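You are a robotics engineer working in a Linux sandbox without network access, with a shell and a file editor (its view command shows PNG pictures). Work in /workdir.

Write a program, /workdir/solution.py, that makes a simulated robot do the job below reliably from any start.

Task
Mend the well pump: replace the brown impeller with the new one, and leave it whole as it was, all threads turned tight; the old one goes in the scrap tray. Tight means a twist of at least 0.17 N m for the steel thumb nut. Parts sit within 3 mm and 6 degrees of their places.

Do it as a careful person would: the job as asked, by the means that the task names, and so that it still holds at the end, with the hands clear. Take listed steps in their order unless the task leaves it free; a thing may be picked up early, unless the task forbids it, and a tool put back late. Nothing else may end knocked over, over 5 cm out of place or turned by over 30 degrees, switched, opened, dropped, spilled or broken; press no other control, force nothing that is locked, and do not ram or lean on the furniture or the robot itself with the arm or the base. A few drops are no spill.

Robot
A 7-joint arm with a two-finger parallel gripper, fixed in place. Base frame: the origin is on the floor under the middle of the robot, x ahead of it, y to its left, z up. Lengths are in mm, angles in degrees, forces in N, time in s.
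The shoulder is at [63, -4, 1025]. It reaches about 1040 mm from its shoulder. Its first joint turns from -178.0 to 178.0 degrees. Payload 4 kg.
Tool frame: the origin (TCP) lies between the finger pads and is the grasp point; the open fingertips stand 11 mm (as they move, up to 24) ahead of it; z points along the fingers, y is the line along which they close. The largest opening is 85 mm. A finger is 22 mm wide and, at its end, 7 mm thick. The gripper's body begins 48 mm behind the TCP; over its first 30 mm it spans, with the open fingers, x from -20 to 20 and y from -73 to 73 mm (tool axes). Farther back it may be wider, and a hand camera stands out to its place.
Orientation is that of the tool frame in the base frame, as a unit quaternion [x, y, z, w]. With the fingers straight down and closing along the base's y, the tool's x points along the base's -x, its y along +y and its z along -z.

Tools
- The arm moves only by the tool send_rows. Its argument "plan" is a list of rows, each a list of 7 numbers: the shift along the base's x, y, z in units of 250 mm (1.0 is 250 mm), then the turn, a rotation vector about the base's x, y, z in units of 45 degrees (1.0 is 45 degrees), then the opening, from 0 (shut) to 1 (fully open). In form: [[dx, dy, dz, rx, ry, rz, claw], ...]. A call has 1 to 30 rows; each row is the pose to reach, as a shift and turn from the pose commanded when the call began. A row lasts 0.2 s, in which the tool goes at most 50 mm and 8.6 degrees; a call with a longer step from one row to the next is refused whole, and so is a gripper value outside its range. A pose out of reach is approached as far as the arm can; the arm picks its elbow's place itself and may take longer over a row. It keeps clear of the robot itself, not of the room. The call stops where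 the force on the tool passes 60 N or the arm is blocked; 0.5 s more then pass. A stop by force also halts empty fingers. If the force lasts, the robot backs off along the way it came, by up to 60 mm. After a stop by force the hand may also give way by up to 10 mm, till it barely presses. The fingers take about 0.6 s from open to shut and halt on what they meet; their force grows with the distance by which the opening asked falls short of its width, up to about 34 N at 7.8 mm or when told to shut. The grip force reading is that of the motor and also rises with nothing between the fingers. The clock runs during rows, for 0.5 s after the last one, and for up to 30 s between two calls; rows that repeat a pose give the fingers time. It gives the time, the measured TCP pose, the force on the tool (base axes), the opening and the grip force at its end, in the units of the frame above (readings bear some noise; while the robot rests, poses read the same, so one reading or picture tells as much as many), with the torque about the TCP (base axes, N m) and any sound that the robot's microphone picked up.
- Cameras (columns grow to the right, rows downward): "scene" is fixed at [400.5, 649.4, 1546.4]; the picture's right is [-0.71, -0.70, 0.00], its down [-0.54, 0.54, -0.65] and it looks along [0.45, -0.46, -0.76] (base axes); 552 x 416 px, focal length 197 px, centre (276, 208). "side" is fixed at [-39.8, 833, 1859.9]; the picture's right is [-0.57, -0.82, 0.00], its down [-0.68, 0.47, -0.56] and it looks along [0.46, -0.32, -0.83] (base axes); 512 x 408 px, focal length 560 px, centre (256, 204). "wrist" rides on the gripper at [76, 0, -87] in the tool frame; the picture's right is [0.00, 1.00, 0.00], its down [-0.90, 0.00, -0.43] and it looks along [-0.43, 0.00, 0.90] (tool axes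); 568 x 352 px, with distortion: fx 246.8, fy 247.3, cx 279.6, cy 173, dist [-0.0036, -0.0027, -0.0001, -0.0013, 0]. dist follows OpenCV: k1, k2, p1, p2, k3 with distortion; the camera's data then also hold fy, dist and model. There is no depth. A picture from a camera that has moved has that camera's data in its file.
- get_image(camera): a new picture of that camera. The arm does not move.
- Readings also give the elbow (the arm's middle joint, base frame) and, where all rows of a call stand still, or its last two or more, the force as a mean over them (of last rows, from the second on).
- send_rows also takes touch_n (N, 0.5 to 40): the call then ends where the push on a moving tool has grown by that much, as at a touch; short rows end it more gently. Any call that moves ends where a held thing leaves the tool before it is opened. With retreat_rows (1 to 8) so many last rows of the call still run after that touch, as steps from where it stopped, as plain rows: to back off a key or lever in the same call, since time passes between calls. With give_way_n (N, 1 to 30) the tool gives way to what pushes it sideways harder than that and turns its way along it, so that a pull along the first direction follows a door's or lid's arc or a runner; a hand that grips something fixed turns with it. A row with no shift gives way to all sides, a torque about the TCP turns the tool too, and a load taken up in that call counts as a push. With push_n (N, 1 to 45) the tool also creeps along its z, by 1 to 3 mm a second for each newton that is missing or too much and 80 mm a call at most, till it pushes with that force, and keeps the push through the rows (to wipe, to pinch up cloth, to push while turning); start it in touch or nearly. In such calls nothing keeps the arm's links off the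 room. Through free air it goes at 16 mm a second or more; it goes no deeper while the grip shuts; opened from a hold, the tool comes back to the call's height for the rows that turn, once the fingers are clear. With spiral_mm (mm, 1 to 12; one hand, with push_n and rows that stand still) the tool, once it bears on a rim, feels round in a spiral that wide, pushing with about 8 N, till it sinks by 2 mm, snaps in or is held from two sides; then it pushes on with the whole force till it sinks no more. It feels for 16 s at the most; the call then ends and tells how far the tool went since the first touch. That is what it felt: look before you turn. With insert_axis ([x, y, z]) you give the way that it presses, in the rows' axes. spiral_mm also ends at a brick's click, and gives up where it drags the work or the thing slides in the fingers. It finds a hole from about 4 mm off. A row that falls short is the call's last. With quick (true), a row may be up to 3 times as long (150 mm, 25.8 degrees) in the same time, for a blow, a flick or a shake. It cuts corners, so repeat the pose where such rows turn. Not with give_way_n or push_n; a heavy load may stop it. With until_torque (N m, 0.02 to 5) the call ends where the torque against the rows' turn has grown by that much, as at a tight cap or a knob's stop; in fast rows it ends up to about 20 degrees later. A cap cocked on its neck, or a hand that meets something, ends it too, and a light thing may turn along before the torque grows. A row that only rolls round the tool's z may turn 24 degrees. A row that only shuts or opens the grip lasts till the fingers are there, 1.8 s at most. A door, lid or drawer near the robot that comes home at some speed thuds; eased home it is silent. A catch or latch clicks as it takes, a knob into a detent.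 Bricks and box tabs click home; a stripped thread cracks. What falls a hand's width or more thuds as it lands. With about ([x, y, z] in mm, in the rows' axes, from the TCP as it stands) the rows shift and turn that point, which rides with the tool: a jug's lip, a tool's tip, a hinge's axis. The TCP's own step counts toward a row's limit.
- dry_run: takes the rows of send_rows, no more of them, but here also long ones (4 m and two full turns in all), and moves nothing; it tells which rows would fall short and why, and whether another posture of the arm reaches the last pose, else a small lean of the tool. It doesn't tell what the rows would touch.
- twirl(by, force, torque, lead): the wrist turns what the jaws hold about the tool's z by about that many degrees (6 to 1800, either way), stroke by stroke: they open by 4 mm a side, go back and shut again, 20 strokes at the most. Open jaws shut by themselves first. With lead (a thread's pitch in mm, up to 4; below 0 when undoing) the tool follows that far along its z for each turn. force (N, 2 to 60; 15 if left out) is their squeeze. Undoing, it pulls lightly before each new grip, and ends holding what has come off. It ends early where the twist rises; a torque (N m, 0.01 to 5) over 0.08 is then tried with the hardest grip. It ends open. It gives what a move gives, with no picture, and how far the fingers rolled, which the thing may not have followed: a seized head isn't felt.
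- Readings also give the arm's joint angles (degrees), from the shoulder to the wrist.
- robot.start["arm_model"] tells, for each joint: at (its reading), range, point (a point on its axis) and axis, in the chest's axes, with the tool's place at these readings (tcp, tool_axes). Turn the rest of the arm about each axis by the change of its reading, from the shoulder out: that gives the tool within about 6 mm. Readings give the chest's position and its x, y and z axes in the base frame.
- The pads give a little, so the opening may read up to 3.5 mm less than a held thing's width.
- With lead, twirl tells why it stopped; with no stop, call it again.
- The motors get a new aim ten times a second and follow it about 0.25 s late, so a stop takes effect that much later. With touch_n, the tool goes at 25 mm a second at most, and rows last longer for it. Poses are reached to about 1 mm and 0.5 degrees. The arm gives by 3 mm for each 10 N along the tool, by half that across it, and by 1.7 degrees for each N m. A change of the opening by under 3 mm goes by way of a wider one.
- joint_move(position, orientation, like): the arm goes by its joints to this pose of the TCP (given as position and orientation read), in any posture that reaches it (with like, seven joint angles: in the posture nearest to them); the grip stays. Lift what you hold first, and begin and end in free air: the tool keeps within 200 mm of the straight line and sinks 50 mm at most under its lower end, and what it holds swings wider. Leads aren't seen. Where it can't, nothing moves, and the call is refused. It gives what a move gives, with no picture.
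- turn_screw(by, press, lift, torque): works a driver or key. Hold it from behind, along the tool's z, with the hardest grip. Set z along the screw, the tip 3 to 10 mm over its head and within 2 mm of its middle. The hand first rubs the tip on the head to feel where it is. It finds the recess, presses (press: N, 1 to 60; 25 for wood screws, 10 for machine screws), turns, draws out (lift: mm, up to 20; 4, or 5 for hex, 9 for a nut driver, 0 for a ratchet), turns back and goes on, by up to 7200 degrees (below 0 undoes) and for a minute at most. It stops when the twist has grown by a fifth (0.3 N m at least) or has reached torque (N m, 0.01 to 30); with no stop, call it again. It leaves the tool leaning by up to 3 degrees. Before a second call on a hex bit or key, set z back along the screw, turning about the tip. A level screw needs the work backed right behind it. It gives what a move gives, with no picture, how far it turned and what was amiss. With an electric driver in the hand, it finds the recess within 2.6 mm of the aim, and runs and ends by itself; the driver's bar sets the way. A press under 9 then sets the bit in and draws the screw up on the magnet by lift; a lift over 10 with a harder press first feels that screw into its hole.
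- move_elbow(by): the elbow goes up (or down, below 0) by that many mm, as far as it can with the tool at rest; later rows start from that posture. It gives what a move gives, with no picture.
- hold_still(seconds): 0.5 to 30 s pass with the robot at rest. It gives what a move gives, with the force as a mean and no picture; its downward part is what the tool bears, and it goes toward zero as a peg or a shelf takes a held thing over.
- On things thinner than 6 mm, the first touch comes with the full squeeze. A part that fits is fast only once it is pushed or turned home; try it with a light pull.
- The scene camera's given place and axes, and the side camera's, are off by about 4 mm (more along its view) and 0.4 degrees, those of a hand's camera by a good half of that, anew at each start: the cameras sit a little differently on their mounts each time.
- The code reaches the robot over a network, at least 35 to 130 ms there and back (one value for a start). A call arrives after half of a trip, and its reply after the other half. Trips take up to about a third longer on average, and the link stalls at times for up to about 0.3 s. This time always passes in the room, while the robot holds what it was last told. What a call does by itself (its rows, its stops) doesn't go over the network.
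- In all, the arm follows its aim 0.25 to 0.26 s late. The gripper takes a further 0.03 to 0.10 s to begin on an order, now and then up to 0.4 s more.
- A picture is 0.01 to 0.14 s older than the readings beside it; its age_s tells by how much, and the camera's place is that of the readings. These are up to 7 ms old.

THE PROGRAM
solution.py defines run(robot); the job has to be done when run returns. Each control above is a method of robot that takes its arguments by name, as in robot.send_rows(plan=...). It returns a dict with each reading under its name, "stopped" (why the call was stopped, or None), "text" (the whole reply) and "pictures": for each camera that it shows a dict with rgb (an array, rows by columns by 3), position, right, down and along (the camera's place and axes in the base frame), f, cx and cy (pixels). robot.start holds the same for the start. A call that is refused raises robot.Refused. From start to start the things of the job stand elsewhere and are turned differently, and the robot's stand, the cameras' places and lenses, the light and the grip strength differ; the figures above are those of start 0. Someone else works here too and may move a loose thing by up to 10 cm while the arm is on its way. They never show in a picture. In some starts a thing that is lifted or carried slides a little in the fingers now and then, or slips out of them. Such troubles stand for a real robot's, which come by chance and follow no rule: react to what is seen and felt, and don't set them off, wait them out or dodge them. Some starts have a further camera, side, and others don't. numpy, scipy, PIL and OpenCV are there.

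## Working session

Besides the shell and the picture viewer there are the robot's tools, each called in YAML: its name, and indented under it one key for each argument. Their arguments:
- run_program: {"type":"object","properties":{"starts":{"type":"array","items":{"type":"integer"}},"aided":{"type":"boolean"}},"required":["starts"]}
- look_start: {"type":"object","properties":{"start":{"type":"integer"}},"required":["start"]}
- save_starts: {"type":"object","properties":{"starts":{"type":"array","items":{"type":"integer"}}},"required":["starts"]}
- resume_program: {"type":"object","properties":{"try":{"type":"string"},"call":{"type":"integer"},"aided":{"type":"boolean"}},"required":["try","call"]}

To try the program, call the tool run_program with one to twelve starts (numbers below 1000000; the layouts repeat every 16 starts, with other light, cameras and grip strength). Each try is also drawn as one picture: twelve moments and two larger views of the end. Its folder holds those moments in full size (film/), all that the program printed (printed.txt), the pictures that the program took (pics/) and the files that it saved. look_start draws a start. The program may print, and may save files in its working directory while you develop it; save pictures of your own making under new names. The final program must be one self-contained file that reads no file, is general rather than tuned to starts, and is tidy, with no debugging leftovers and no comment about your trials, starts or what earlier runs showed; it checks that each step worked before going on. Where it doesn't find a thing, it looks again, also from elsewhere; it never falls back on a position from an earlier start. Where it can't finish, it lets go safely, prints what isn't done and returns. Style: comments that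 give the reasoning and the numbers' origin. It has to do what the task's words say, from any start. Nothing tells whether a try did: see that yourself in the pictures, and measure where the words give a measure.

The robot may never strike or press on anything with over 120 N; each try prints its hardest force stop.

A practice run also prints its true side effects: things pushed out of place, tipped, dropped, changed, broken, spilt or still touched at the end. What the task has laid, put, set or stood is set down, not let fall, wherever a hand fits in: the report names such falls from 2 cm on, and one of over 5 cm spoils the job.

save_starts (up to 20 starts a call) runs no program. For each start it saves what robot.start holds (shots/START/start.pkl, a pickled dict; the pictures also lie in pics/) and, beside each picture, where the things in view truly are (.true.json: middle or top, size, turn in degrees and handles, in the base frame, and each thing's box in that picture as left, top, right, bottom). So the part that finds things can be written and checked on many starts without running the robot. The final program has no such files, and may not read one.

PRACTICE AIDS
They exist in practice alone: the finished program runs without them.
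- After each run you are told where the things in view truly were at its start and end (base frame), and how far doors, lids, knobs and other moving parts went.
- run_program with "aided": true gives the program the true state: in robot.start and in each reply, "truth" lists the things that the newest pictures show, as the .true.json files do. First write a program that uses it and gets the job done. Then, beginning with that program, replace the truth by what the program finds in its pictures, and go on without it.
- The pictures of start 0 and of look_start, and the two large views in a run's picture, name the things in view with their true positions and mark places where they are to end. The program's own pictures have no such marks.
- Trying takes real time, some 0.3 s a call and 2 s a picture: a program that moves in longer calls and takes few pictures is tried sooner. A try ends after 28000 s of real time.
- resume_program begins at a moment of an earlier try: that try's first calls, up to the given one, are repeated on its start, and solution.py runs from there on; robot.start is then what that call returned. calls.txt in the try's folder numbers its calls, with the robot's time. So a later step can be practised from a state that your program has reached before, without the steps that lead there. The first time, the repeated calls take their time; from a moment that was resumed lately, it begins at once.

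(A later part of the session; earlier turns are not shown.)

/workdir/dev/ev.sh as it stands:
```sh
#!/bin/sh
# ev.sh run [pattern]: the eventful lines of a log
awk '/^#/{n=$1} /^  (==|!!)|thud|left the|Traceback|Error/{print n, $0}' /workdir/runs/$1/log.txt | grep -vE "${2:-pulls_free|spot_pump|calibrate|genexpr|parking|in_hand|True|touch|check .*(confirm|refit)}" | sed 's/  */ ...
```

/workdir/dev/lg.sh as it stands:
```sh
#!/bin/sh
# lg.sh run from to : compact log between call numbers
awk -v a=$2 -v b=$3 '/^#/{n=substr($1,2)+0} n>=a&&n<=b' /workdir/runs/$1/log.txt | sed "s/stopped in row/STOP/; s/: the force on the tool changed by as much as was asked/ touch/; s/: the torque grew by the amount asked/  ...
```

run_program:
  starts: [16,18,19,21,22,23,25,26,28,29,30,31]
  aided: true

```text
start 16: the program ran to its end; ended at 1267 s after 667 calls; force stops 0; side effects: none; picture: runs/016_start16/film.png
truly, at the start (base frame, mm): impeller middle [438.0, 350.0, 729.0], turned -15.0 degrees; steel sleeve middle [548.0, 463.0, 803.0], turned -45.0 degrees; brass pump head middle [548.0, 463.0, 859.0], turned -45.0 degrees; steel thumb nut middle [511.0, 500.0, 860.0], turned -45.0 degrees; steel thumb nut middle [585.0, 426.0, 860.0], turned -45.0 degrees; scrap tray top [427.0, 569.0, 724.0], turned -20.0 degrees; scrap tray middle [427.0, 569.0, 734.0], turned -20.0 degrees
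truly, at the end (base frame, mm): impeller middle [548.0, 463.0, 822.0], turned 132.0 degrees; steel sleeve middle [548.0, 463.0, 803.0], turned -45.0 degrees; brass pump head middle [548.0, 463.0, 859.0], turned -45.0 degrees; steel thumb nut middle [511.0, 500.0, 860.0], turned 17.0 degrees; steel thumb nut middle [585.0, 426.0, 860.0], turned -72.0 degrees; brown impeller middle [425.0, 567.0, 733.0], turned 12.0 degrees; scrap tray top [427.0, 569.0, 724.0], turned -19.0 degrees; scrap tray middle [427.0, 569.0, 734.0], turned -19.0 degrees; pump leaflet middle [809.0, 608.0, 853.0], turned -60.0 degrees
The head is neither in the fingers nor in its place; looking for it.
The diffuser is neither in the fingers nor in its place; looking for it.
The new impeller is neither in the fingers nor in its place; looking for it.
The head is neither in the fingers nor in its place; looking for it.
The nut is neither in the fingers nor in its place; looking for it.
The pump is mended.

start 18: the program ran to its end; ended at 669 s after 321 calls; force stops 0; side effects: pump impeller2 on the floor; picture: runs/016_start18/film.png
truly, at the start (base frame, mm): impeller middle [306.0, 384.0, 729.0], turned -161.0 degrees; steel sleeve middle [407.0, 392.0, 803.0], turned -45.0 degrees; brass pump head middle [407.0, 392.0, 859.0], turned -45.0 degrees; steel thumb nut middle [370.0, 429.0, 860.0], turned -45.0 degrees; steel thumb nut middle [443.0, 356.0, 860.0], turned -45.0 degrees; scrap tray top [256.0, 563.0, 724.0], turned 114.0 degrees
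truly, at the end (base frame, mm): black diffuser middle [405.0, 392.0, 785.0], turned -45.0 degrees; impeller middle [406.0, 392.0, 804.0], turned -46.0 degrees; black diffuser middle [405.0, 392.0, 803.0], turned -45.0 degrees; impeller middle [296.0, 108.0, 9.0], turned -60.0 degrees; black diffuser middle [587.0, 344.0, 729.0], turned -51.0 degrees; steel sleeve middle [394.0, 537.0, 759.0], turned -46.0 degrees; brass pump head middle [515.0, 285.0, 747.0], turned -73.0 degrees; steel thumb nut middle [515.0, 416.0, 727.0], turned 131.0 degrees; steel thumb nut middle [467.0, 476.0, 727.0], turned 124.0 degrees; brown impeller middle [257.0, 563.0, 733.0], turned 26.0 degrees; scrap tray top [256.0, 563.0, 724.0], turned 114.0 degrees; pump leaflet middle [601.0, 607.0, 853.0], turned -49.0 degrees; scrap tray middle [256.0, 563.0, 734.0], turned 114.0 degrees
The nut is neither in the fingers nor in its place; looking for it.
The nut is neither in the fingers nor in its place; looking for it.
The diffuser is neither in the fingers nor in its place; looking for it.
The new impeller is neither in the fingers nor in its place; looking for it.
Stopped: the hand has no room to pick the new impeller up.
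Not done: fit the new impeller, close the pump, tighten the nuts, check the scrap tray.

start 19: the program ran to its end; ended at 703 s after 341 calls; force stops 0; side effects: pump head on the floor; picture: runs/016_start19/film.png
truly, at the start (base frame, mm): impeller middle [464.0, 454.0, 729.0], turned -151.0 degrees; steel sleeve middle [371.0, 428.0, 803.0], turned -45.0 degrees; brass pump head middle [371.0, 428.0, 859.0], turned -45.0 degrees; steel thumb nut middle [335.0, 464.0, 860.0], turned -45.0 degrees; steel thumb nut middle [408.0, 391.0, 860.0], turned -45.0 degrees; scrap tray top [227.0, 559.0, 724.0], turned 55.0 degrees
truly, at the end (base frame, mm): impeller middle [371.0, 428.0, 822.0], turned -41.0 degrees; black diffuser middle [371.0, 428.0, 821.0], turned -45.0 degrees; steel sleeve middle [371.0, 428.0, 803.0], turned -41.0 degrees; brass pump head middle [250.0, 242.0, 27.0], turned -113.0 degrees; steel thumb nut middle [383.0, 548.0, 727.0], turned 180.0 degrees; steel thumb nut middle [539.0, 404.0, 727.0], turned 140.0 degrees; brown impeller middle [226.0, 558.0, 733.0], turned -31.0 degrees; scrap tray top [227.0, 559.0, 724.0], turned 55.0 degrees; pump leaflet middle [461.0, 711.0, 853.0], turned -57.0 degrees; scrap tray middle [227.0, 559.0, 734.0], turned 55.0 degrees
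The head is neither in the fingers nor in its place; looking for it.
The head is neither in the fingers nor in its place; looking for it.
Stopped: the head is not to be seen.
Not done: close the pump, tighten the nuts, check the scrap tray.

start 21: the program ran to its end; ended at 858 s after 461 calls; force stops 0; side effects: none; picture: runs/016_start21/film.png
truly, at the start (base frame, mm): impeller middle [373.0, 468.0, 729.0], turned 169.0 degrees; steel sleeve middle [477.0, 534.0, 803.0], turned -45.0 degrees; brass pump head middle [477.0, 534.0, 859.0], turned -45.0 degrees; steel thumb nut middle [441.0, 571.0, 860.0], turned -45.0 degrees; steel thumb nut middle [514.0, 497.0, 860.0], turned -45.0 degrees; scrap tray top [334.0, 678.0, 724.0], turned 38.0 degrees
truly, at the end (base frame, mm): impeller middle [478.0, 534.0, 822.0], turned 137.0 degrees; steel sleeve middle [478.0, 534.0, 803.0], turned -45.0 degrees; brass pump head middle [478.0, 534.0, 859.0], turned -45.0 degrees; steel thumb nut middle [536.0, 734.0, 727.0], turned -69.0 degrees; steel thumb nut middle [550.0, 402.0, 727.0], turned 171.0 degrees; brown impeller middle [324.0, 653.0, 733.0], turned 21.0 degrees; scrap tray top [334.0, 678.0, 724.0], turned 38.0 degrees; scrap tray middle [334.0, 678.0, 734.0], turned 38.0 degrees; pump leaflet middle [659.0, 749.0, 853.0], turned -64.0 degrees
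The impeller is neither in the fingers nor in its place; looking for it.
The nut is neither in the fingers nor in its place; looking for it.
The nut is neither in the fingers nor in its place; looking for it.
The nut is neither in the fingers nor in its place; looking for it.
Stopped: there is no room on the table for the nut.
Not done: close the pump, tighten the nuts, check the scrap tray.

start 22: the program ran to its end; ended at 625 s after 283 calls; force stops 0; side effects: none; picture: runs/016_start22/film.png
truly, at the start (base frame, mm): impeller middle [295.0, 495.0, 729.0], turned -125.0 degrees; steel sleeve middle [477.0, 534.0, 803.0], turned -45.0 degrees; brass pump head middle [477.0, 534.0, 859.0], turned -45.0 degrees; steel thumb nut middle [441.0, 571.0, 860.0], turned -45.0 degrees; steel thumb nut middle [514.0, 497.0, 860.0], turned -45.0 degrees; scrap tray top [345.0, 668.0, 724.0], turned 75.0 degrees
truly, at the end (base frame, mm): black diffuser middle [477.0, 534.0, 785.0], turned -45.0 degrees; impeller middle [477.0, 534.0, 804.0], turned -45.0 degrees; black diffuser middle [477.0, 534.0, 803.0], turned -45.0 degrees; impeller middle [295.0, 495.0, 729.0], turned -125.0 degrees; black diffuser middle [537.0, 341.0, 729.0], turned -99.0 degrees; steel sleeve middle [441.0, 426.0, 759.0], turned -58.0 degrees; brass pump head middle [610.0, 378.0, 747.0], turned -71.0 degrees; steel thumb nut middle [394.0, 473.0, 727.0], turned 176.0 degrees; steel thumb nut middle [550.0, 403.0, 727.0], turned 94.0 degrees; brown impeller middle [385.0, 393.0, 738.0], turned -144.0 degrees; scrap tray top [345.0, 668.0, 724.0], turned 75.0 degrees; scrap tray middle [345.0, 668.0, 734.0], turned 75.0 degrees
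The nut is neither in the fingers nor in its place; looking for it.
The sleeve is neither in the fingers nor in its place; looking for it.
The impeller is neither in the fingers nor in its place; looking for it.
Stopped: something is in the way of the hand.
Not done: scrap the brown impeller, fit the new impeller, close the pump, tighten the nuts, check the scrap tray.

start 23: the program ran to its end; ended at 214 s after 94 calls; force stops 0; side effects: none; picture: runs/016_start23/film.png
truly, at the start (base frame, mm): impeller middle [630.0, -322.0, 729.0], turned -147.0 degrees; steel sleeve middle [463.0, -406.0, 803.0], turned -135.0 degrees; brass pump head middle [463.0, -406.0, 859.0], turned -135.0 degrees; steel thumb nut middle [500.0, -370.0, 860.0], turned -135.0 degrees; steel thumb nut middle [427.0, -443.0, 860.0], turned -135.0 degrees; scrap tray top [564.0, -149.0, 724.0], turned -110.0 degrees; scrap tray middle [564.0, -149.0, 734.0], turned -110.0 degrees
truly, at the end (base frame, mm): impeller middle [630.0, -322.0, 729.0], turned -147.0 degrees; steel sleeve middle [463.0, -406.0, 803.0], turned -135.0 degrees; brass pump head middle [463.0, -406.0, 859.0], turned -135.0 degrees; steel thumb nut middle [500.0, -370.0, 860.0], turned -135.0 degrees; steel thumb nut middle [477.0, -376.0, 860.0], turned 107.0 degrees; scrap tray top [564.0, -149.0, 724.0], turned -110.0 degrees; pump leaflet middle [609.0, -665.0, 853.0], turned -143.0 degrees
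The nut is neither in the fingers nor in its place; looking for it.
Stopped: the nut is not to be seen.
Not done: scrap the brown impeller, fit the new impeller, close the pump, tighten the nuts, check the scrap tray.

start 25: the program ran to its end; ended at 500 s after 223 calls; force stops 0; side effects: none; picture: runs/016_start25/film.png
truly, at the start (base frame, mm): impeller middle [365.0, 473.0, 729.0], turned -96.0 degrees; steel sleeve middle [477.0, 534.0, 803.0], turned -45.0 degrees; brass pump head middle [477.0, 534.0, 859.0], turned -45.0 degrees; steel thumb nut middle [441.0, 571.0, 860.0], turned -45.0 degrees; steel thumb nut middle [514.0, 497.0, 860.0], turned -45.0 degrees; scrap tray top [273.0, 642.0, 724.0], turned -173.0 degrees
truly, at the end (base frame, mm): black diffuser middle [479.0, 534.0, 785.0], turned -45.0 degrees; black diffuser middle [479.0, 534.0, 803.0], turned -45.0 degrees; impeller middle [365.0, 473.0, 729.0], turned -96.0 degrees; black diffuser middle [479.0, 534.0, 821.0], turned -45.0 degrees; steel sleeve middle [545.0, 443.0, 752.0], turned 12.0 degrees; brass pump head middle [597.0, 449.0, 747.0], turned -65.0 degrees; steel thumb nut middle [587.0, 367.0, 727.0], turned 136.0 degrees; steel thumb nut middle [551.0, 396.0, 727.0], turned -171.0 degrees; brown impeller middle [478.0, 534.0, 822.0], turned -45.0 degrees; scrap tray top [273.0, 642.0, 724.0], turned -173.0 degrees; pump leaflet middle [713.0, 696.0, 853.0], turned -32.0 degrees; scrap tray middle [273.0, 642.0, 734.0], turned -173.0 degrees
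The nut is neither in the fingers nor in its place; looking for it.
The nut is neither in the fingers nor in its place; looking for it.
The sleeve is neither in the fingers nor in its place; looking for it.
Stopped: the arm is held up.
Not done: scrap the brown impeller, fit the new impeller, close the pump, tighten the nuts, check the scrap tray.

start 26: the program ran to its end; ended at 847 s after 349 calls; force stops 0; side effects: none; picture: runs/016_start26/film.png
truly, at the start (base frame, mm): impeller middle [342.0, 435.0, 729.0], turned 63.0 degrees; steel sleeve middle [442.0, 498.0, 803.0], turned -45.0 degrees; brass pump head middle [442.0, 498.0, 859.0], turned -45.0 degrees; steel thumb nut middle [405.0, 535.0, 860.0], turned -45.0 degrees; steel thumb nut middle [479.0, 462.0, 860.0], turned -45.0 degrees; scrap tray top [214.0, 678.0, 724.0], turned -59.0 degrees
truly, at the end (base frame, mm): impeller middle [342.0, 435.0, 729.0], turned 63.0 degrees; black diffuser middle [442.0, 498.0, 821.0], turned -48.0 degrees; steel sleeve middle [442.0, 498.0, 803.0], turned -47.0 degrees; brass pump head middle [586.0, 330.0, 747.0], turned -73.0 degrees; steel thumb nut middle [322.0, 569.0, 727.0], turned 126.0 degrees; steel thumb nut middle [539.0, 378.0, 727.0], turned 170.0 degrees; brown impeller middle [442.0, 498.0, 822.0], turned -45.0 degrees; scrap tray top [214.0, 678.0, 724.0], turned -59.0 degrees; pump leaflet middle [552.0, 769.0, 853.0], turned -54.0 degrees
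The sleeve is neither in the fingers nor in its place; looking for it.
Stopped: the sleeve could not be picked up.
Not done: scrap the brown impeller, fit the new impeller, close the pump, tighten the nuts, check the scrap tray.

start 28: the program ran to its end; ended at 1308 s after 711 calls; force stops 0; side effects: none; picture: runs/016_start28/film.png
truly, at the start (base frame, mm): impeller middle [689.0, -9.0, 729.0], turned 98.0 degrees; steel sleeve middle [615.0, -60.0, 803.0], turned -90.0 degrees; brass pump head middle [615.0, -60.0, 859.0], turned -90.0 degrees; steel thumb nut middle [615.0, -8.0, 860.0], turned -90.0 degrees; steel thumb nut middle [615.0, -112.0, 860.0], turned -90.0 degrees; scrap tray top [529.0, 160.0, 724.0], turned -38.0 degrees
truly, at the end (base frame, mm): impeller middle [615.0, -60.0, 822.0], turned 31.0 degrees; steel sleeve middle [615.0, -60.0, 803.0], turned -91.0 degrees; brass pump head middle [614.0, -60.0, 859.0], turned -90.0 degrees; steel thumb nut middle [615.0, -8.0, 860.0], turned -77.0 degrees; steel thumb nut middle [615.0, -112.0, 860.0], turned 78.0 degrees; brown impeller middle [530.0, 158.0, 733.0], turned 4.0 degrees; scrap tray top [529.0, 160.0, 724.0], turned -38.0 degrees; scrap tray middle [529.0, 160.0, 734.0], turned -38.0 degrees
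The nut is neither in the fingers nor in its place; looking for it.
The nut is neither in the fingers nor in its place; looking for it.
The diffuser is neither in the fingers nor in its place; looking for it.
The head is neither in the fingers nor in its place; looking for it.
The pump is mended.

start 29: the program ran to its end; ended at 541 s after 243 calls; force stops 0; side effects: none; picture: runs/016_start29/film.png
truly, at the start (base frame, mm): impeller middle [448.0, 540.0, 729.0], turned 75.0 degrees; steel sleeve middle [510.0, 465.0, 803.0], turned 0.0 degrees; brass pump head middle [510.0, 465.0, 859.0], turned 0.0 degrees; steel thumb nut middle [458.0, 465.0, 860.0], turned 0.0 degrees; steel thumb nut middle [562.0, 465.0, 860.0], turned 0.0 degrees; scrap tray top [281.0, 427.0, 724.0], turned 33.0 degrees; scrap tray middle [281.0, 427.0, 734.0], turned 33.0 degrees
truly, at the end (base frame, mm): black diffuser middle [510.0, 465.0, 785.0], turned 0.0 degrees; black diffuser middle [510.0, 465.0, 803.0], turned 0.0 degrees; impeller middle [445.0, 652.0, 729.0], turned 74.0 degrees; black diffuser middle [510.0, 465.0, 821.0], turned 0.0 degrees; steel sleeve middle [749.0, 676.0, 747.0], turned 26.0 degrees; brass pump head middle [402.0, 369.0, 747.0], turned 2.0 degrees; steel thumb nut middle [545.0, 370.0, 727.0], turned 113.0 degrees; steel thumb nut middle [354.0, 537.0, 727.0], turned -152.0 degrees; brown impeller middle [510.0, 465.0, 822.0], turned 0.0 degrees; scrap tray top [281.0, 427.0, 724.0], turned 33.0 degrees; pump leaflet middle [418.0, 764.0, 853.0], turned 14.0 degrees; scrap tray middle [281.0, 427.0, 734.0], turned 33.0 degrees
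The nut is neither in the fingers nor in its place; looking for it.
The nut is neither in the fingers nor in its place; looking for it.
The sleeve is neither in the fingers nor in its place; looking for it.
Stopped: the hand has no room to pick the sleeve up.
Not done: scrap the brown impeller, fit the new impeller, close the pump, tighten the nuts, check the scrap tray.

start 30: the program ran to its end; ended at 349 s after 144 calls; force stops 0; side effects: none; picture: runs/016_start30/film.png
truly, at the start (base frame, mm): impeller middle [378.0, 398.0, 729.0], turned 162.0 degrees; steel sleeve middle [442.0, 428.0, 803.0], turned -45.0 degrees; brass pump head middle [442.0, 428.0, 859.0], turned -45.0 degrees; steel thumb nut middle [405.0, 464.0, 860.0], turned -45.0 degrees; steel thumb nut middle [479.0, 391.0, 860.0], turned -45.0 degrees; scrap tray top [261.0, 593.0, 724.0], turned -15.0 degrees
truly, at the end (base frame, mm): impeller middle [378.0, 398.0, 729.0], turned 162.0 degrees; steel sleeve middle [442.0, 428.0, 803.0], turned -45.0 degrees; brass pump head middle [442.0, 428.0, 859.0], turned -45.0 degrees; steel thumb nut middle [618.0, 2.0, 732.0], turned -61.0 degrees; steel thumb nut middle [370.0, 547.0, 727.0], turned 152.0 degrees; scrap tray top [261.0, 593.0, 724.0], turned -15.0 degrees; pump leaflet middle [690.0, 567.0, 853.0], turned -56.0 degrees
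The nut is neither in the fingers nor in its place; looking for it.
Stopped: the nut is not to be seen.
Not done: scrap the brown impeller, fit the new impeller, close the pump, tighten the nuts, check the scrap tray.

start 31: the program ran to its end; ended at 1354 s after 731 calls; force stops 0; side effects: none; picture: runs/016_start31/film.png
truly, at the start (base frame, mm): impeller middle [667.0, 315.0, 729.0], turned -18.0 degrees; steel sleeve middle [548.0, 180.0, 803.0], turned -45.0 degrees; brass pump head middle [548.0, 180.0, 859.0], turned -45.0 degrees; steel thumb nut middle [511.0, 217.0, 860.0], turned -45.0 degrees; steel thumb nut middle [585.0, 143.0, 860.0], turned -45.0 degrees; scrap tray top [403.0, 179.0, 724.0], turned -145.0 degrees; scrap tray middle [403.0, 179.0, 734.0], turned -145.0 degrees
truly, at the end (base frame, mm): impeller middle [548.0, 180.0, 822.0], turned 9.0 degrees; steel sleeve middle [549.0, 180.0, 803.0], turned 167.0 degrees; brass pump head middle [549.0, 180.0, 859.0], turned -45.0 degrees; steel thumb nut middle [511.0, 217.0, 860.0], turned -157.0 degrees; steel thumb nut middle [585.0, 143.0, 860.0], turned 138.0 degrees; brown impeller middle [413.0, 186.0, 733.0], turned -77.0 degrees; scrap tray top [403.0, 179.0, 724.0], turned -145.0 degrees; scrap tray middle [403.0, 179.0, 734.0], turned -145.0 degrees
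The nut is neither in the fingers nor in its place; looking for it.
The head is neither in the fingers nor in its place; looking for it.
The head is neither in the fingers nor in its place; looking for it.
The sleeve is neither in the fingers nor in its place; looking for it.
The sleeve is neither in the fingers nor in its place; looking for it.
The diffuser is neither in the fingers nor in its place; looking for it.
The head is neither in the fingers nor in its place; looking for it.
The pump is mended.
```

```bash
cd /workdir; for k in 18 19 21 22 23 25 26 29 30; do echo "--- $k"; dev/ev.sh 016_start$k "pulls_free|spot_pump|calibrate|genexpr|parking|in_hand|True|touch|check .*(confirm|refit)|tighten|Lost|thud|take_stock" | tail -14; done
```

```text
--- 18
#84 == SEEK nut pump-rel [ 17.94 -102.38 7] tilt 0 ('err', ([ 0.14, -0.41, -0]), 'true tilt', 0)
#147 == INJECT nut pump-rel [ -42.62 -110.51 215. ]
#157 == lying (nut) -> (0.73, P([490.05 436.75 720] yaw 0.0 tilt 0.0)) 
#157 == SEEK nut pump-rel [-27.94 -90.77 7] tilt 0 ('err', ([-0.05, 0.25, -0]), 'true tilt', 0)
#217 == INJECT diffuser pump-rel [ 1.34 1.32 175]
#226 == perched (diffuser) -> (0.61, P([406.23 392.15 816] yaw 133.7 tilt 12.0)) [9s] 
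#226 == SEEK diffuser pump-rel [ 0.78 1.57 105] tilt 12 ('err', ([ 0.59, 0.17, -0]), 'true tilt', 11)
#228 == any_grip (diffuser) -> (P([403.71 391.3 840] yaw -7.2 tilt 176.6), 46) [10s] 
#293 == INJECT new impeller pump-rel [ 9.88 13.13 198]
#301 == perched (new impeller) -> (0.22, P([441.89 349.45 774] yaw 133.6 tilt 44.4)) [8s] 
#310 == lying (new impeller) -> (0.28, P([313.8 181.19 739] yaw 33.7 tilt 90.0)) 
#317 == lying (new impeller) -> (0.50, P([550.7 517.34 739] yaw 56.3 tilt 90.0)) 
#317 == SEEK new impeller pump-rel [ -14.46 -199.6 19. ] tilt 90 ('err', ([-151.56, -131.17, 64]), 'true tilt', 0)
#319 !! any_grip (new impeller) Failed('the hand has no room to pick the new impeller up')
--- 19
#137 #137 park>set_down>travel>fly>move t335 [478.3, 320.4, 791] y-157.5 l0.1 F [0.3, 0.2, 0] Tz -0.04 op 0.0 stopped in row 8: the held thing left th
#146 == lying (head) -> (0.63, P([491.59 272.94 719] yaw 109.5 tilt 0.0)) [10s] 
#146 == SEEK head pump-rel [-194.89 24.94 27] tilt 0 ('err', ([ 0.41, 0.06, -0]), 'true tilt', 0)
#297 == INJECT head pump-rel [-21.32 0.35 210]
#305 == perched (head) -> (0.00, P([378.49 431. 828] yaw 155.9 tilt 12.6)) [7s] 
#312 == lying (head) -> (0.26, P([583.76 549.82 754] yaw 27.2 tilt 114.0)) [9s] 
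#317 == lying (head) -> (0.00, P([415.69 67.61 719] yaw 130.9 tilt 0.0)) [9s] 
#332 == lying (head) -> (0.29, P([574.88 542.65 754] yaw 27.2 tilt 114.0)) [9s] 
#339 == lying (head) -> (0.00, P([503.47 515.98 719] yaw 126.0 tilt 0.0)) [9s] 
#339 !! seek (head) Failed('the head is not to be seen')
--- 21
#325 == perched (nut) -> (0.23, P([503.98 507.28 855] yaw 135.0 tilt 42.4)) 
#332 == lying (nut) -> (0.65, P([374.37 424.06 720] yaw 0.0 tilt 0.0)) 
#332 == SEEK nut pump-rel [ -4.83 150.38 7] tilt 0 ('err', ([ 0.63, -1.06, -0]), 'true tilt', 180)
#357 == lower_onto (nut) -> False [4s] 
#357 == screw_on (nut) -> False [4s] 
#383 #383 seek>sightings>close_views>travel>rise>move t722 [440.2, 571.2, 891] y26.5 l0.3 F [0.2, -0.7, 4] Tz -0.04 op 0.0 stopped in row 1: the held 
#389 == perched (nut) -> (0.55, P([441.06 570.05 849] yaw 134.9 tilt 7.7)) 
#389 == SEEK nut pump-rel [ 52.02 0.21 137] tilt 8 ('err', ([ 0.82, -0.53, 2]), 'true tilt', 180)
#391 == any_grip (nut) -> (P([439.74 567.91 880] yaw 121.8 tilt 174.9), 23.50) [7s] 
#435 == perched (nut) -> (0.23, P([513.73 497.47 852] yaw 135.1 tilt 23.5)) 
#444 == lying (nut) -> (0.64, P([333.64 523.04 720] yaw 0.0 tilt 0.0)) 
#444 == SEEK nut pump-rel [ 93.91 109.07 7] tilt 0 ('err', ([ 0.36, -0.04, -0]), 'true tilt', 180)
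#458 !! lower_onto (nut) Failed('there is no room on the table for the nut')
#458 !! screw_on (nut) Failed('there is no room on the table for the nut')
--- 22
#65 == INJECT nut pump-rel [-143.72 43.3 214]
#75 == lying (nut) -> (0.72, P([545.76 401.9 720. ] yaw 0.0 tilt 0.0)) 
#75 == SEEK nut pump-rel [-141.49 45.38 7] tilt 0 ('err', ([-0.76, 0.1 , -0]), 'true tilt', 0)
#170 == INJECT sleeve pump-rel [-51.48 102.76 244]
#180 == lying (sleeve) -> (0.62, P([441.98 431.24 720. ] yaw 0.0 tilt 0.0)) 
#180 == SEEK sleeve pump-rel [-47.28 97.85 38] tilt 0 ('err', ([ 0.02, -0.24, 0]), 'true tilt', 0)
#226 == INJECT impeller pump-rel [ 78.05 14.15 209]
#234 == perched (impeller) -> (0.00, P([476.16 534.36 810] yaw 135.2 tilt 19.1)) [9s] 
#241 == lying (impeller) -> (0.62, P([408.6 509.08 738] yaw 144.7 tilt 138.0)) 
#241 == SEEK impeller pump-rel [25.37 65.29 12] tilt 138 ('err', ([-0.51, 0.41, -1]), 'true tilt', 140)
#243 == any_grip (impeller) -> (P([400.18 512.65 753] yaw -61.2 tilt 159.0), 38) 
#275 == lying (impeller) -> (0.58, P([380.27 400.61 739. ] yaw -116.6 tilt 90.0)) 
#275 == SEEK impeller pump-rel [-34.04 164.76 19. ] tilt 90 ('err', ([-0.37, -0.2 , -1. ]), 'true tilt', 90)
#277 == any_grip (impeller) -> (P([389.71 373.84 753] yaw -37.6 tilt 138.6), 16) 
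--- 23
#64 == INJECT nut pump-rel [ 65.68 15.07 215]
#72 == perched (nut) -> (0.33, P([ 470.62 -399.14 884] yaw 45.1 tilt 45.8)) 
#81 == lying (nut) -> (0.32, P([ 553.66 -200.82 731] yaw -123.7 tilt 90.0)) 
#92 !! seek (nut) Failed('the nut is not to be seen')
--- 25
#68 == INJECT nut pump-rel [-144.86 42.76 73]
#79 == lying (nut) -> (0.70, P([551.24 400.34 720] yaw 0.0 tilt 0.0)) 
#79 == SEEK nut pump-rel [-146.2 42.63 7] tilt 0 ('err', ([-0.24, -0.34, -0]), 'true tilt', 0)
#144 == INJECT nut pump-rel [-51.51 101.49 113]
#155 == lying (nut) -> (0.71, P([445.34 424. 720] yaw 0.0 tilt 0.0)) 
#155 == SEEK nut pump-rel [-54.44 100.55 7] tilt 0 ('err', ([-0.34, 0. , -0]), 'true tilt', 0)
#199 == INJECT sleeve pump-rel [-188.84 14.66 244]
#209 == lying (sleeve) -> (0.48, P([557.64 405.83 745] yaw 107.2 tilt 81.1)) 
#214 == lying (sleeve) -> (0.36, P([541.35 476.79 756] yaw -63.4 tilt 90.0)) [2s] 
#214 == SEEK sleeve pump-rel [-112.44 17.17 31] tilt 81 ('err', ([-0.26, 0.79, 0]), 'true tilt', 81)
#217 == any_grip (sleeve) -> (P([547.49 411.97 759] yaw -53.7 tilt 131.6), 54) [3s] 
--- 26
#284 == SEEK sleeve pump-rel [30.47 -1.66 76] tilt 42 ('err', ([ 20.42, -22.75, 6]), 'true tilt', 0)
#286 == any_grip (sleeve) -> (P([429.02 511.63 817] yaw 134.6 tilt 178.0), 54) [4s] 
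#296 == perched (sleeve) -> (0.50, P([483.57 459.78 768] yaw 135.1 tilt 40.8)) [10s] 
#298 == SEEK sleeve pump-rel [-31.06 -1.78 77] tilt 41 ('err', ([-23.24, 20.61, 5]), 'true tilt', 0)
#302 == any_grip (sleeve) -> (P([458.76 490.99 818] yaw -35.2 tilt 169.2), 54) [4s] 
#311 == perched (sleeve) -> (0.51, P([404.99 540.96 767] yaw 135.2 tilt 41.9)) [9s] 
#313 == SEEK sleeve pump-rel [30.65 -1.74 76] tilt 42 ('err', ([ 20.5 , -22.93, 6]), 'true tilt', 0)
#315 == any_grip (sleeve) -> (P([430.18 511.36 817] yaw 124.4 tilt 178.1), 54) [4s] 
#324 == perched (sleeve) -> (0.52, P([406.31 540.96 768] yaw 135.2 tilt 41.1)) [9s] 
#327 == SEEK sleeve pump-rel [30.1 -2.62 77] tilt 41 ('err', ([ 19.48, -23.17, 5]), 'true tilt', 0)
#329 == any_grip (sleeve) -> (P([429.08 509.66 817] yaw 132.3 tilt 178.9), 54) [6s] 
#340 == perched (sleeve) -> (0.49, P([481.46 460.81 767] yaw 135.1 tilt 39.1)) [8s] 
#347 == lying (sleeve) -> (0.24, P([735.45 623.4 746] yaw -33.7 tilt 90.0)) 
#347 == SEEK sleeve pump-rel [-29.73 -1.46 77] tilt 39 ('err', ([-22.07, 19.89, 5]), 'true tilt', 0)
--- 29
#79 == SEEK nut pump-rel [-155.46 71.95 7] tilt 0 ('err', ([-0.5 , 0.09, -0]), 'true tilt', 0)
#141 == INJECT nut pump-rel [-155.76 72.74 212]
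#151 == lying (nut) -> (0.72, P([377.19 530.08 720. ] yaw 0.0 tilt 0.0)) 
#151 == SEEK nut pump-rel [-132.77 65.09 7] tilt 0 ('err', ([-0.19, -0.08, -0]), 'true tilt', 0)
#195 == INJECT sleeve pump-rel [-98.6 43.46 245. ]
#203 == perched (sleeve) -> (0.27, P([503.34 474.17 772] yaw 2.7 tilt 26.5)) [10s] 
#210 == lying (sleeve) -> (0.46, P([766.84 641.88 746] yaw 76.0 tilt 90.0)) 
#215 == lying (sleeve) -> (0.16, P([766.83 735.74 746] yaw -63.4 tilt 90.0)) 
#217 == SEEK sleeve pump-rel [240.07 211.34 26] tilt 90 ('err', ([-0.83, -0.87, 0]), 'true tilt', 90)
#227 == lying (sleeve) -> (0.25, P([295.05 245.52 742] yaw 90.0 tilt 84.6)) 
#234 == lying (sleeve) -> (0.46, P([766.69 641.76 746] yaw 63.4 tilt 90.0)) 
#239 == lying (sleeve) -> (0.24, P([158.44 221.1 750] yaw -90.1 tilt 94.6)) 
#239 == SEEK sleeve pump-rel [239.98 211.25 26] tilt 90 ('err', ([-0.74, -0.77, 0]), 'true tilt', 90)
#241 !! any_grip (sleeve) Failed('the hand has no room to pick the sleeve up')
--- 30
#117 == INJECT nut pump-rel [-77.99 18.42 214]
#125 == perched (nut) -> (0.22, P([467.88 401.07 866] yaw 135.3 tilt 41.9)) [2s] 
#142 !! seek (nut) Failed('the nut is not to be seen')
```

```bash
cd /workdir && dev/lg.sh 016_start21 334 362 200; echo ...; dev/lg.sh 016_start21 376 384 200; echo ...;  dev/lg.sh 016_start21 446 461 200
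```

```text
#334 PIC 048_confirm_nut.pkl
  == check (nut) -> (0.63,P([373.17 422.99 720.2 ] yaw 0.0 tilt 0.0))  confirm
#335 fetch>travel t651 [373.5,422.7,925.7] y19.9 l0.3 F [0.0,-0.3,0.1] Tz 0.01 op 36.9
#336 fetch>travel t653 [373.6,422.7,796.1] y19.9 l0.3 F [-1.4,-0.6,-0.5] Tz 0.01 op 36.9
#337 PIC 049_confirm_nut.pkl
  == check (nut) -> (0.43,P([376.8 424.3 720.2] yaw 0.0 tilt 0.0))  confirm
#338 fetch>grip>fingers t655 [373.8,422.7,796.4] y19.9 l0.3 F [-0.5,-0.7,0.9] Tz -0.01 op 36.9
#339 fetch>grip>creep t657 [376.4,424.6,759.9] y19.9 l0.2 F [-0.3,-0.7,-0.2] Tz 0.0 op 36.9 tn8
#340 fetch>grip>creep t658 [376.8,423.9,752.7] y19.9 l0.2 F [0.2,-0.1,-0.3] Tz -0.03 op 36.9 tn8
#341 fetch>grip>creep t659 [377.8,424.4,748.5] y19.9 l0.3 F [0.1,0.6,0.3] Tz 0.0 op 36.9 tn8
#342 fetch>grip>fingers t660 [377.9,424.4,748.7] y19.9 l0.3 F [-0.4,0.5,0.4] Tz 0.06 op 23.6
  == grip (nut) -> True
#343 screw_on>lower_onto>travel>rise t663 [376.9,424.7,936.4] y19.9 l0.3 F [-0.2,0.2,-0.4] Tz -0.01 op 23.6
#344 screw_on>lower_onto>travel t665 [438.7,572.5,935.4] y26.2 l0.3 F [0.8,-1.0,-0.5] Tz 0.01 op 23.6
#345 screw_on>lower_onto>travel t666 [439.8,571.9,915.1] y26.2 l0.3 F [-0.5,-0.2,-0.3] Tz 0.0 op 23.6
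#346 PIC 050_check_hold_nut.pkl
  == in_hand (nut) -> P([ 8.78  0.06 27.15] yaw -159.4 tilt 164.2) was P([ 0.95  0.   28.5 ] yaw -160.1 tilt 179.8)
  == parking (nut) -> P([406.21 474.05 748.72] yaw -171.1 tilt 164.2)
#347 screw_on>lower_onto>park>travel>rise t670 [439.5,572.5,936.7] y26.2 l0.5 F [1.3,0.2,-0.3] Tz -0.02 op 23.6
#348 screw_on>lower_onto>park>travel t672 [406.0,473.1,936.1] y9.2 l0.2 F [1.1,-0.1,-0.8] Tz -0.04 op 23.6
#349 PIC 051_check_hold_nut.pkl
  == in_hand (nut) -> P([ 8.78  0.06 27.15] yaw -159.4 tilt 164.2) was P([ 8.78  0.06 27.15] yaw -159.4 tilt 164.2)
  == parking (nut) -> P([406.21 474.05 748.72] yaw -171.1 tilt 164.2)
#350 screw_on>lower_onto>park>set_down>travel t674 [406.1,473.4,936.0] y9.2 l0.2 F [-0.1,-0.2,0.8] Tz 0.0 op 23.6
#351 screw_on>lower_onto>park>set_down>travel t676 [406.5,473.8,937.1] y9.0 l15.9 F [-0.2,-0.1,-0.9] Tz 0.01 op 23.6
#352 screw_on>lower_onto>park>set_down>travel t682 [406.5,473.8,803.3] y9.0 l15.9 F [0.1,0.3,0.2] Tz -0.02 op 23.6 tn8
#353 screw_on>lower_onto>park>set_down>travel t683 [406.8,474.2,773.9] y9.0 l15.9 F [0.3,0.1,-0.4] Tz -0.02 op 23.6 tn8
#354 screw_on>lower_onto>park>set_down>travel t684 [406.6,474.5,774.1] y9.0 l15.9 F [-0.1,-0.3,-1.2] Tz 0.02 op 23.6
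#355 screw_on>lower_onto>park>set_down t687 [406.6,474.7,751.5] y9.1 l16.0 F [0.8,-0.1,0.3] Tz 0.04 op 23.6 tn4 STOP 10 touch
#356 screw_on>lower_onto>park>set_down>let_go>fingers t688 [406.3,474.5,751.6] y9.1 l16.0 F [-0.7,0.2,-0.2] Tz 0.0 op 37.1
#357 screw_on>lower_onto>park>set_down>let_go t690 [394.8,473.4,793.9] y9.1 l15.7 F [0.1,-1.0,0.9] Tz 0.04 op 37.1
  == set_down (nut) -> True
  == lower_onto (nut) -> False [4s]
  == screw_on (nut) -> False [4s]
#358 fetch>travel>rise t692 [395.2,472.7,925.5] y9.1 l15.7 F [0.3,0.3,-0.4] Tz 0.04 op 37.1
#359 fetch>travel t693 [394.0,472.1,924.4] y9.2 l0.5 F [0.5,-0.4,0.0] Tz 0.0 op 85.2
#360 fetch>travel t694 [405.4,474.0,924.2] y20.0 l0.4 F [0.9,-0.1,0.6] Tz 0.01 op 85.2
#361 PIC 052_confirm_nut.pkl
  == check (nut) -> (0.57,P([410.02 474.77 720.2 ] yaw -10.9 tilt 0.0))  confirm
#362 fetch>travel t697 [409.5,473.7,923.1] y20.0 l0.4 F [0.3,0.5,-0.2] Tz -0.01 op 36.9
...
#376 screw_on>lower_onto>creep t715 [440.1,571.4,900.8] y26.5 l0.2 F [-0.2,0.6,-0.3] Tz -0.03 op 23.5 tn8
#377 screw_on>lower_onto>creep t716 [440.5,570.4,896.5] y26.5 l0.3 F [0.7,0.8,-1.0] Tz 0.0 op 23.5 tn8
#378 screw_on>lower_onto>creep t716 [441.2,571.2,894.5] y26.0 l0.2 F [0.5,0.4,-0.7] Tz -0.01 op 23.5 tn8
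#379 screw_on>lower_onto t718 [442.0,570.5,879.8] y26.5 l0.1 F [1.5,1.8,1.1] Tz 0.04 op 23.5 tn10
  == lower_onto (nut) -> True
#380 screw_on>regrip>fingers t719 [440.2,570.8,878.8] y26.5 l0.1 F [0.3,-0.3,0.9] Tz -0.03 op 31.2
#381 screw_on>regrip t720 [440.2,570.2,885.1] y26.5 l0.1 F [-0.5,0.6,0.0] Tz -0.01 op 31.2
#382 screw_on>regrip>fingers t721 [439.4,571.8,889.2] y26.5 l0.4 F [-1.0,3.5,5.1] Tz 0.01 op 0.0
  !! screw_on (nut) Lost()
#383 seek>sightings>close_views>travel>rise t722 [440.2,571.2,891.1] y26.5 l0.3 F [0.2,-0.7,4.8] Tz -0.04 op 0.0  STOP 1: the held thing left the tool
#384 seek>sightings>close_views>travel>rise>move t723 [439.4,570.4,921.0] y26.5 l0.3 F [0.5,0.2,-0.1] Tz -0.03 op 0.0
...
#446 PIC 068_confirm_nut.pkl
  == check (nut) -> (0.65,P([333.  523.1 720.2] yaw 0.0 tilt 0.0))  confirm
#447 fetch>travel t833 [332.8,521.6,924.7] y-10.2 l0.2 F [-0.3,0.1,1.1] Tz 0.02 op 38.2
#448 fetch>travel t835 [334.3,521.3,794.9] y-10.2 l0.2 F [0.0,-0.3,0.1] Tz -0.02 op 38.2
#449 PIC 069_confirm_nut.pkl
  == check (nut) -> (0.55,P([331.19 523.91 720.2 ] yaw 0.0 tilt 0.0))  confirm
#450 fetch>grip>fingers t837 [334.2,521.5,795.2] y-10.2 l0.2 F [-0.3,0.5,0.0] Tz 0.0 op 38.2
#451 fetch>grip>creep t839 [329.6,524.0,759.5] y-10.2 l0.2 F [-0.6,-0.6,-0.4] Tz -0.01 op 38.2 tn8
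#452 fetch>grip>creep t840 [331.2,523.1,754.1] y-10.3 l0.2 F [-0.9,-0.1,0.0] Tz -0.01 op 38.2 tn8
#453 fetch>grip>creep t841 [331.6,523.3,748.8] y-10.2 l0.2 F [0.1,0.1,-1.0] Tz 0.02 op 38.2 tn8
#454 fetch>grip>fingers t842 [331.7,523.0,748.8] y-9.9 l0.2 F [0.6,0.4,0.5] Tz 0.01 op 23.8
  == grip (nut) -> True
#455 screw_on>lower_onto>travel>rise t845 [330.7,523.4,935.5] y-9.9 l0.2 F [-0.2,-0.1,-1.2] Tz 0.01 op 23.8
#456 screw_on>lower_onto>travel t847 [441.8,571.0,933.9] y26.7 l0.6 F [0.0,-0.5,-0.1] Tz 0.0 op 23.8
#457 screw_on>lower_onto>travel t848 [441.2,571.6,913.9] y26.6 l0.5 F [-0.5,0.0,-0.4] Tz 0.0 op 23.8
#458 PIC 070_check_hold_nut.pkl
  == in_hand (nut) -> P([ 8.46  0.09 21.48] yaw 169.8 tilt 164.2) was P([ 0.61  0.   28.6 ] yaw 170.1 tilt 179.9)
  !! parking (nut) Failed('there is no room on the table for the nut')
  !! lower_onto (nut) Failed('there is no room on the table for the nut')
  !! screw_on (nut) Failed('there is no room on the table for the nut')
  !! parking (nut) Failed('there is no room on the table for the nut')
#459 withdraw t855 [440.9,571.0,894.0] y26.7 l0.6 F [1.1,-0.2,-0.4] Tz 0.02 op 23.8 tn4 STOP 6 touch
#460 withdraw>fingers t856 [440.8,571.0,893.8] y26.7 l0.6 F [0.3,0.0,-0.2] Tz -0.01 op 31.8
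    | heard: thud
#461 withdraw>rise t858 [439.6,570.9,964.8] y26.6 l0.4 F [0.1,1.2,-0.1] Tz -0.01 op 31.8
```

```bash
cd /workdir && dev/lg.sh 016_start22 242 283 200; echo; dev/lg.sh 016_start25 215 223 200
```

```text
#242 fetch>travel t532 [414.6,504.0,902.9] y-32.8 l0.1 F [0.8,0.3,0.4] Tz -0.01 op 84.9
#243 PIC 033_confirm_impeller.pkl
  == check (impeller) -> (0.71,P([408.29 509.19 738.73] yaw 144.7 tilt 138.0))  confirm
  == any_grip (impeller) -> (P([400.18 512.65 753.14] yaw -61.2 tilt 159.0),38)
#244 fetch>travel t539 [391.4,509.5,901.7] y-197.4 l0.4 F [-0.9,0.5,0.8] Tz 0.03 op 52.2
#245 fetch>travel t541 [385.9,510.1,901.9] y-238.6 l0.3 F [-0.1,-0.3,-0.7] Tz 0.03 op 52.2
#246 fetch>travel t542 [386.1,509.3,902.7] y-238.1 l20.9 F [-0.1,0.8,-0.4] Tz 0.03 op 52.2
#247 fetch>travel t547 [385.9,509.2,796.3] y-238.1 l20.9 F [-0.1,1.1,0.7] Tz 0.02 op 52.2 tn8
#248 fetch>travel t548 [385.8,509.2,796.3] y-238.1 l20.9 F [-1.4,-0.1,0.2] Tz 0.03 op 52.2
#249 PIC 034_confirm_impeller.pkl
  == check (impeller) -> (0.54,P([408.41 508.91 738.73] yaw 144.1 tilt 138.0))  confirm
#250 fetch>grip>fingers t550 [385.8,509.2,796.3] y-238.1 l20.9 F [0.4,0.2,0.0] Tz -0.01 op 52.2
#251 fetch>grip>creep t552 [397.8,510.8,763.5] y-238.9 l21.0 F [-0.9,0.4,-0.4] Tz -0.01 op 52.2 tn8
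#252 fetch>grip>creep t554 [400.6,511.7,758.2] y-239.1 l21.0 F [0.2,-0.1,-0.2] Tz 0.03 op 52.2 tn8
#253 fetch>grip>creep t554 [400.7,513.0,753.8] y-239.1 l21.0 F [0.5,-0.5,1.2] Tz -0.01 op 52.2 tn8
#254 fetch>grip>fingers t556 [400.6,512.8,753.2] y-238.9 l21.0 F [0.7,-0.7,0.0] Tz 0.0 op 38.1
  == grip (impeller) -> True
  == parking (impeller) -> P([366.77 410.7  742.38] yaw -54.5 tilt 120.0) [5s]
#255 fetch>park>travel>rise t564 [400.7,512.9,919.8] y-238.9 l21.0 F [-0.7,-0.2,0.3] Tz 0.0 op 38.1
#256 fetch>park>travel t565 [401.0,513.1,918.5] y-238.9 l0.2 F [1.0,-0.2,-0.5] Tz 0.01 op 38.1
#257 fetch>park>travel t567 [366.5,411.3,918.7] y-234.2 l0.3 F [0.4,0.2,0.2] Tz 0.04 op 38.1
#258 PIC 035_check_hold_impeller.pkl
  == in_hand (impeller) -> P([ 5.17  0.   16.08] yaw 171.0 tilt 30.0) was P([ 5.17  0.   16.08] yaw 146.5 tilt 30.0)
  == parking (impeller) -> P([366.77 410.7  742.39] yaw -54.5 tilt 120.0) [4s]
#259 fetch>park>set_down>travel t573 [366.4,411.3,918.8] y-234.3 l0.1 F [0.4,-0.7,-0.3] Tz 0.0 op 38.1
#260 fetch>park>set_down>travel t576 [367.0,411.2,919.1] y-234.4 l60.2 F [-0.1,-1.5,0.3] Tz 0.0 op 38.1
#261 fetch>park>set_down>travel t582 [366.9,411.1,785.6] y-234.5 l60.1 F [0.4,0.3,-0.6] Tz 0.0 op 38.1 tn8
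#262 fetch>park>set_down>travel t583 [367.0,409.8,765.7] y-234.5 l60.2 F [0.0,-0.4,0.5] Tz -0.03 op 38.1 tn8
#263 fetch>park>set_down>travel t584 [367.0,410.3,766.1] y-234.5 l60.1 F [0.5,-0.3,0.0] Tz -0.03 op 38.1
#264 fetch>park>set_down t587 [366.7,411.0,743.1] y-234.5 l60.2 F [0.3,0.3,0.6] Tz -0.02 op 38.1 tn4 STOP 10 touch
#265 fetch>park>set_down>let_go>fingers t588 [366.7,410.9,743.0] y-234.5 l60.2 F [-0.5,-0.3,0.4] Tz -0.01 op 53.0
#266 fetch>park>set_down>let_go t590 [342.6,442.9,765.8] y-234.5 l60.1 F [0.4,0.4,-0.4] Tz 0.0 op 53.0
#267 fetch>park>set_down>seek>sightings>vantages>travel>rise t592 [343.6,442.8,901.2] y-234.5 l60.0 F [0.7,-0.4,-0.3] Tz 0.03 op 53.0
#268 fetch>park>set_down>seek>sightings>vantages>travel t595 [344.4,443.0,902.0] y-234.3 l0.1 F [0.2,0.0,0.7] Tz 0.02 op 85.2
#269 fetch>park>set_down>seek>sightings>vantages>travel t596 [398.8,362.4,1037.8] y-244.4 l0.4 F [-0.5,0.0,-1.3] Tz -0.02 op 85.2
#270 PIC 036_vantages_impeller.pkl
#271 fetch>park>set_down>seek>sightings>close_views>travel t599 [408.4,370.1,899.9] y-224.3 l0.3 F [-0.1,0.4,0.2] Tz -0.02 op 85.2
#272 PIC 037_close_views_impeller.pkl
#273 fetch>park>set_down>seek>sightings>close_views>travel t605 [361.7,408.6,900.4] y-59.0 l0.3 F [-0.1,1.1,0.8] Tz 0.04 op 85.2
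#274 fetch>park>set_down>seek>sightings>close_views>travel t606 [354.9,413.8,901.9] y-34.3 l0.2 F [0.5,-0.1,0.2] Tz 0.02 op 85.2
#275 PIC 038_close_views_impeller.pkl
  == lying (impeller) -> (0.58,P([380.27 400.61 739.  ] yaw -116.6 tilt 90.0))
  == SEEK impeller pump-rel [-34.04 164.76  19.  ] tilt 90 ('err',array([-0.37,-0.2 ,-1.  ]),'true tilt',90)
  == set_down (impeller) -> True [3s]
#276 fetch>travel t609 [386.4,392.4,901.7] y-38.4 l0.2 F [0.1,0.4,0.2] Tz -0.04 op 85.2
#277 PIC 039_confirm_impeller.pkl
  == check (impeller) -> (0.45,P([380.03 400.89 739.  ] yaw -90.0 tilt 90.0))  confirm
  == any_grip (impeller) -> (P([389.71 373.84 753.23] yaw -37.6 tilt 138.6),16)
#278 fetch>travel t616 [387.0,352.4,901.7] y-201.3 l0.3 F [-0.4,-0.6,0.3] Tz -0.01 op 30.7
#279 fetch>travel t618 [387.0,343.8,901.7] y-233.7 l0.5 F [-0.3,-0.4,1.0] Tz 0.0 op 30.7
#280 fetch>travel t620 [387.7,343.8,900.8] y-233.9 l41.6 F [0.0,-0.5,0.2] Tz -0.03 op 30.7
#281 fetch>travel t622 [390.1,346.7,892.6] y-232.4 l41.5 F [-0.4,-0.1,-0.3] Tz 0.01 op 30.7 tn8 STOP 6: the arm was blocked (upper arm on something outside)
    | the upper arm leant on something,up to 83 N
    | hardest press of base,trunk or arm so far: 81 N
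    | stops so far: 1
#282 withdraw>fingers t623 [390.1,346.7,892.6] y-232.4 l41.5 F [-0.2,-0.4,-0.4] Tz 0.0 op 38.8
    | hardest press of base,trunk or arm so far: 81 N
    | stops so far: 1
#283 withdraw>rise t624 [390.2,346.0,943.0] y-232.4 l41.5 F [-0.3,-0.1,0.1] Tz -0.01 op 38.8
    | hardest press of base,trunk or arm so far: 81 N
    | stops so far: 1

#215 fetch>travel t481 [547.9,439.0,900.1] y-45.6 l0.1 F [-0.8,0.0,-0.1] Tz 0.03 op 85.2
#216 fetch>travel t482 [544.1,442.5,901.6] y-45.6 l0.3 F [-1.1,0.1,0.3] Tz -0.01 op 85.2
#217 PIC 031_confirm_sleeve.pkl
  == check (sleeve) -> (0.47,P([557.4  405.62 745.5 ] yaw 107.1 tilt 81.1))  confirm
  == any_grip (sleeve) -> (P([547.49 411.97 759.85] yaw -53.7 tilt 131.6),54) [3s]
#218 fetch>travel t490 [538.0,396.4,901.4] y-207.9 l0.3 F [-1.1,0.5,0.0] Tz -0.03 op 68.4
#219 fetch>travel t492 [536.3,381.5,901.8] y-256.6 l0.3 F [-0.2,-0.2,-0.4] Tz 0.0 op 68.4
#220 fetch>travel t495 [527.2,393.8,907.4] y-253.8 l47.0 F [0.2,0.7,0.1] Tz -0.02 op 68.4  STOP 7: the arm was blocked (upper arm on something outside)
    | the upper arm leant on something,up to 112 N
    | hardest press of base,trunk or arm so far: 110 N
    | stops so far: 1
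#221 fetch>travel t497 [528.5,393.3,909.4] y-254.6 l48.4 F [-0.1,-0.2,-0.1] Tz 0.02 op 68.4  STOP 2: the arm was blocked (upper arm on something outside)
    | the upper arm leant on something,up to 65 N
    | hardest press of base,trunk or arm so far: 110 N
    | stops so far: 2
#222 withdraw>fingers t498 [528.5,393.4,909.4] y-254.6 l48.4 F [-0.3,0.0,0.3] Tz 0.04 op 76.4
    | hardest press of base,trunk or arm so far: 110 N
    | stops so far: 2
#223 withdraw>rise t499 [528.1,393.2,940.6] y-254.6 l48.4 F [0.0,0.7,0.7] Tz -0.01 op 76.4
    | hardest press of base,trunk or arm so far: 110 N
    | stops so far: 2
```

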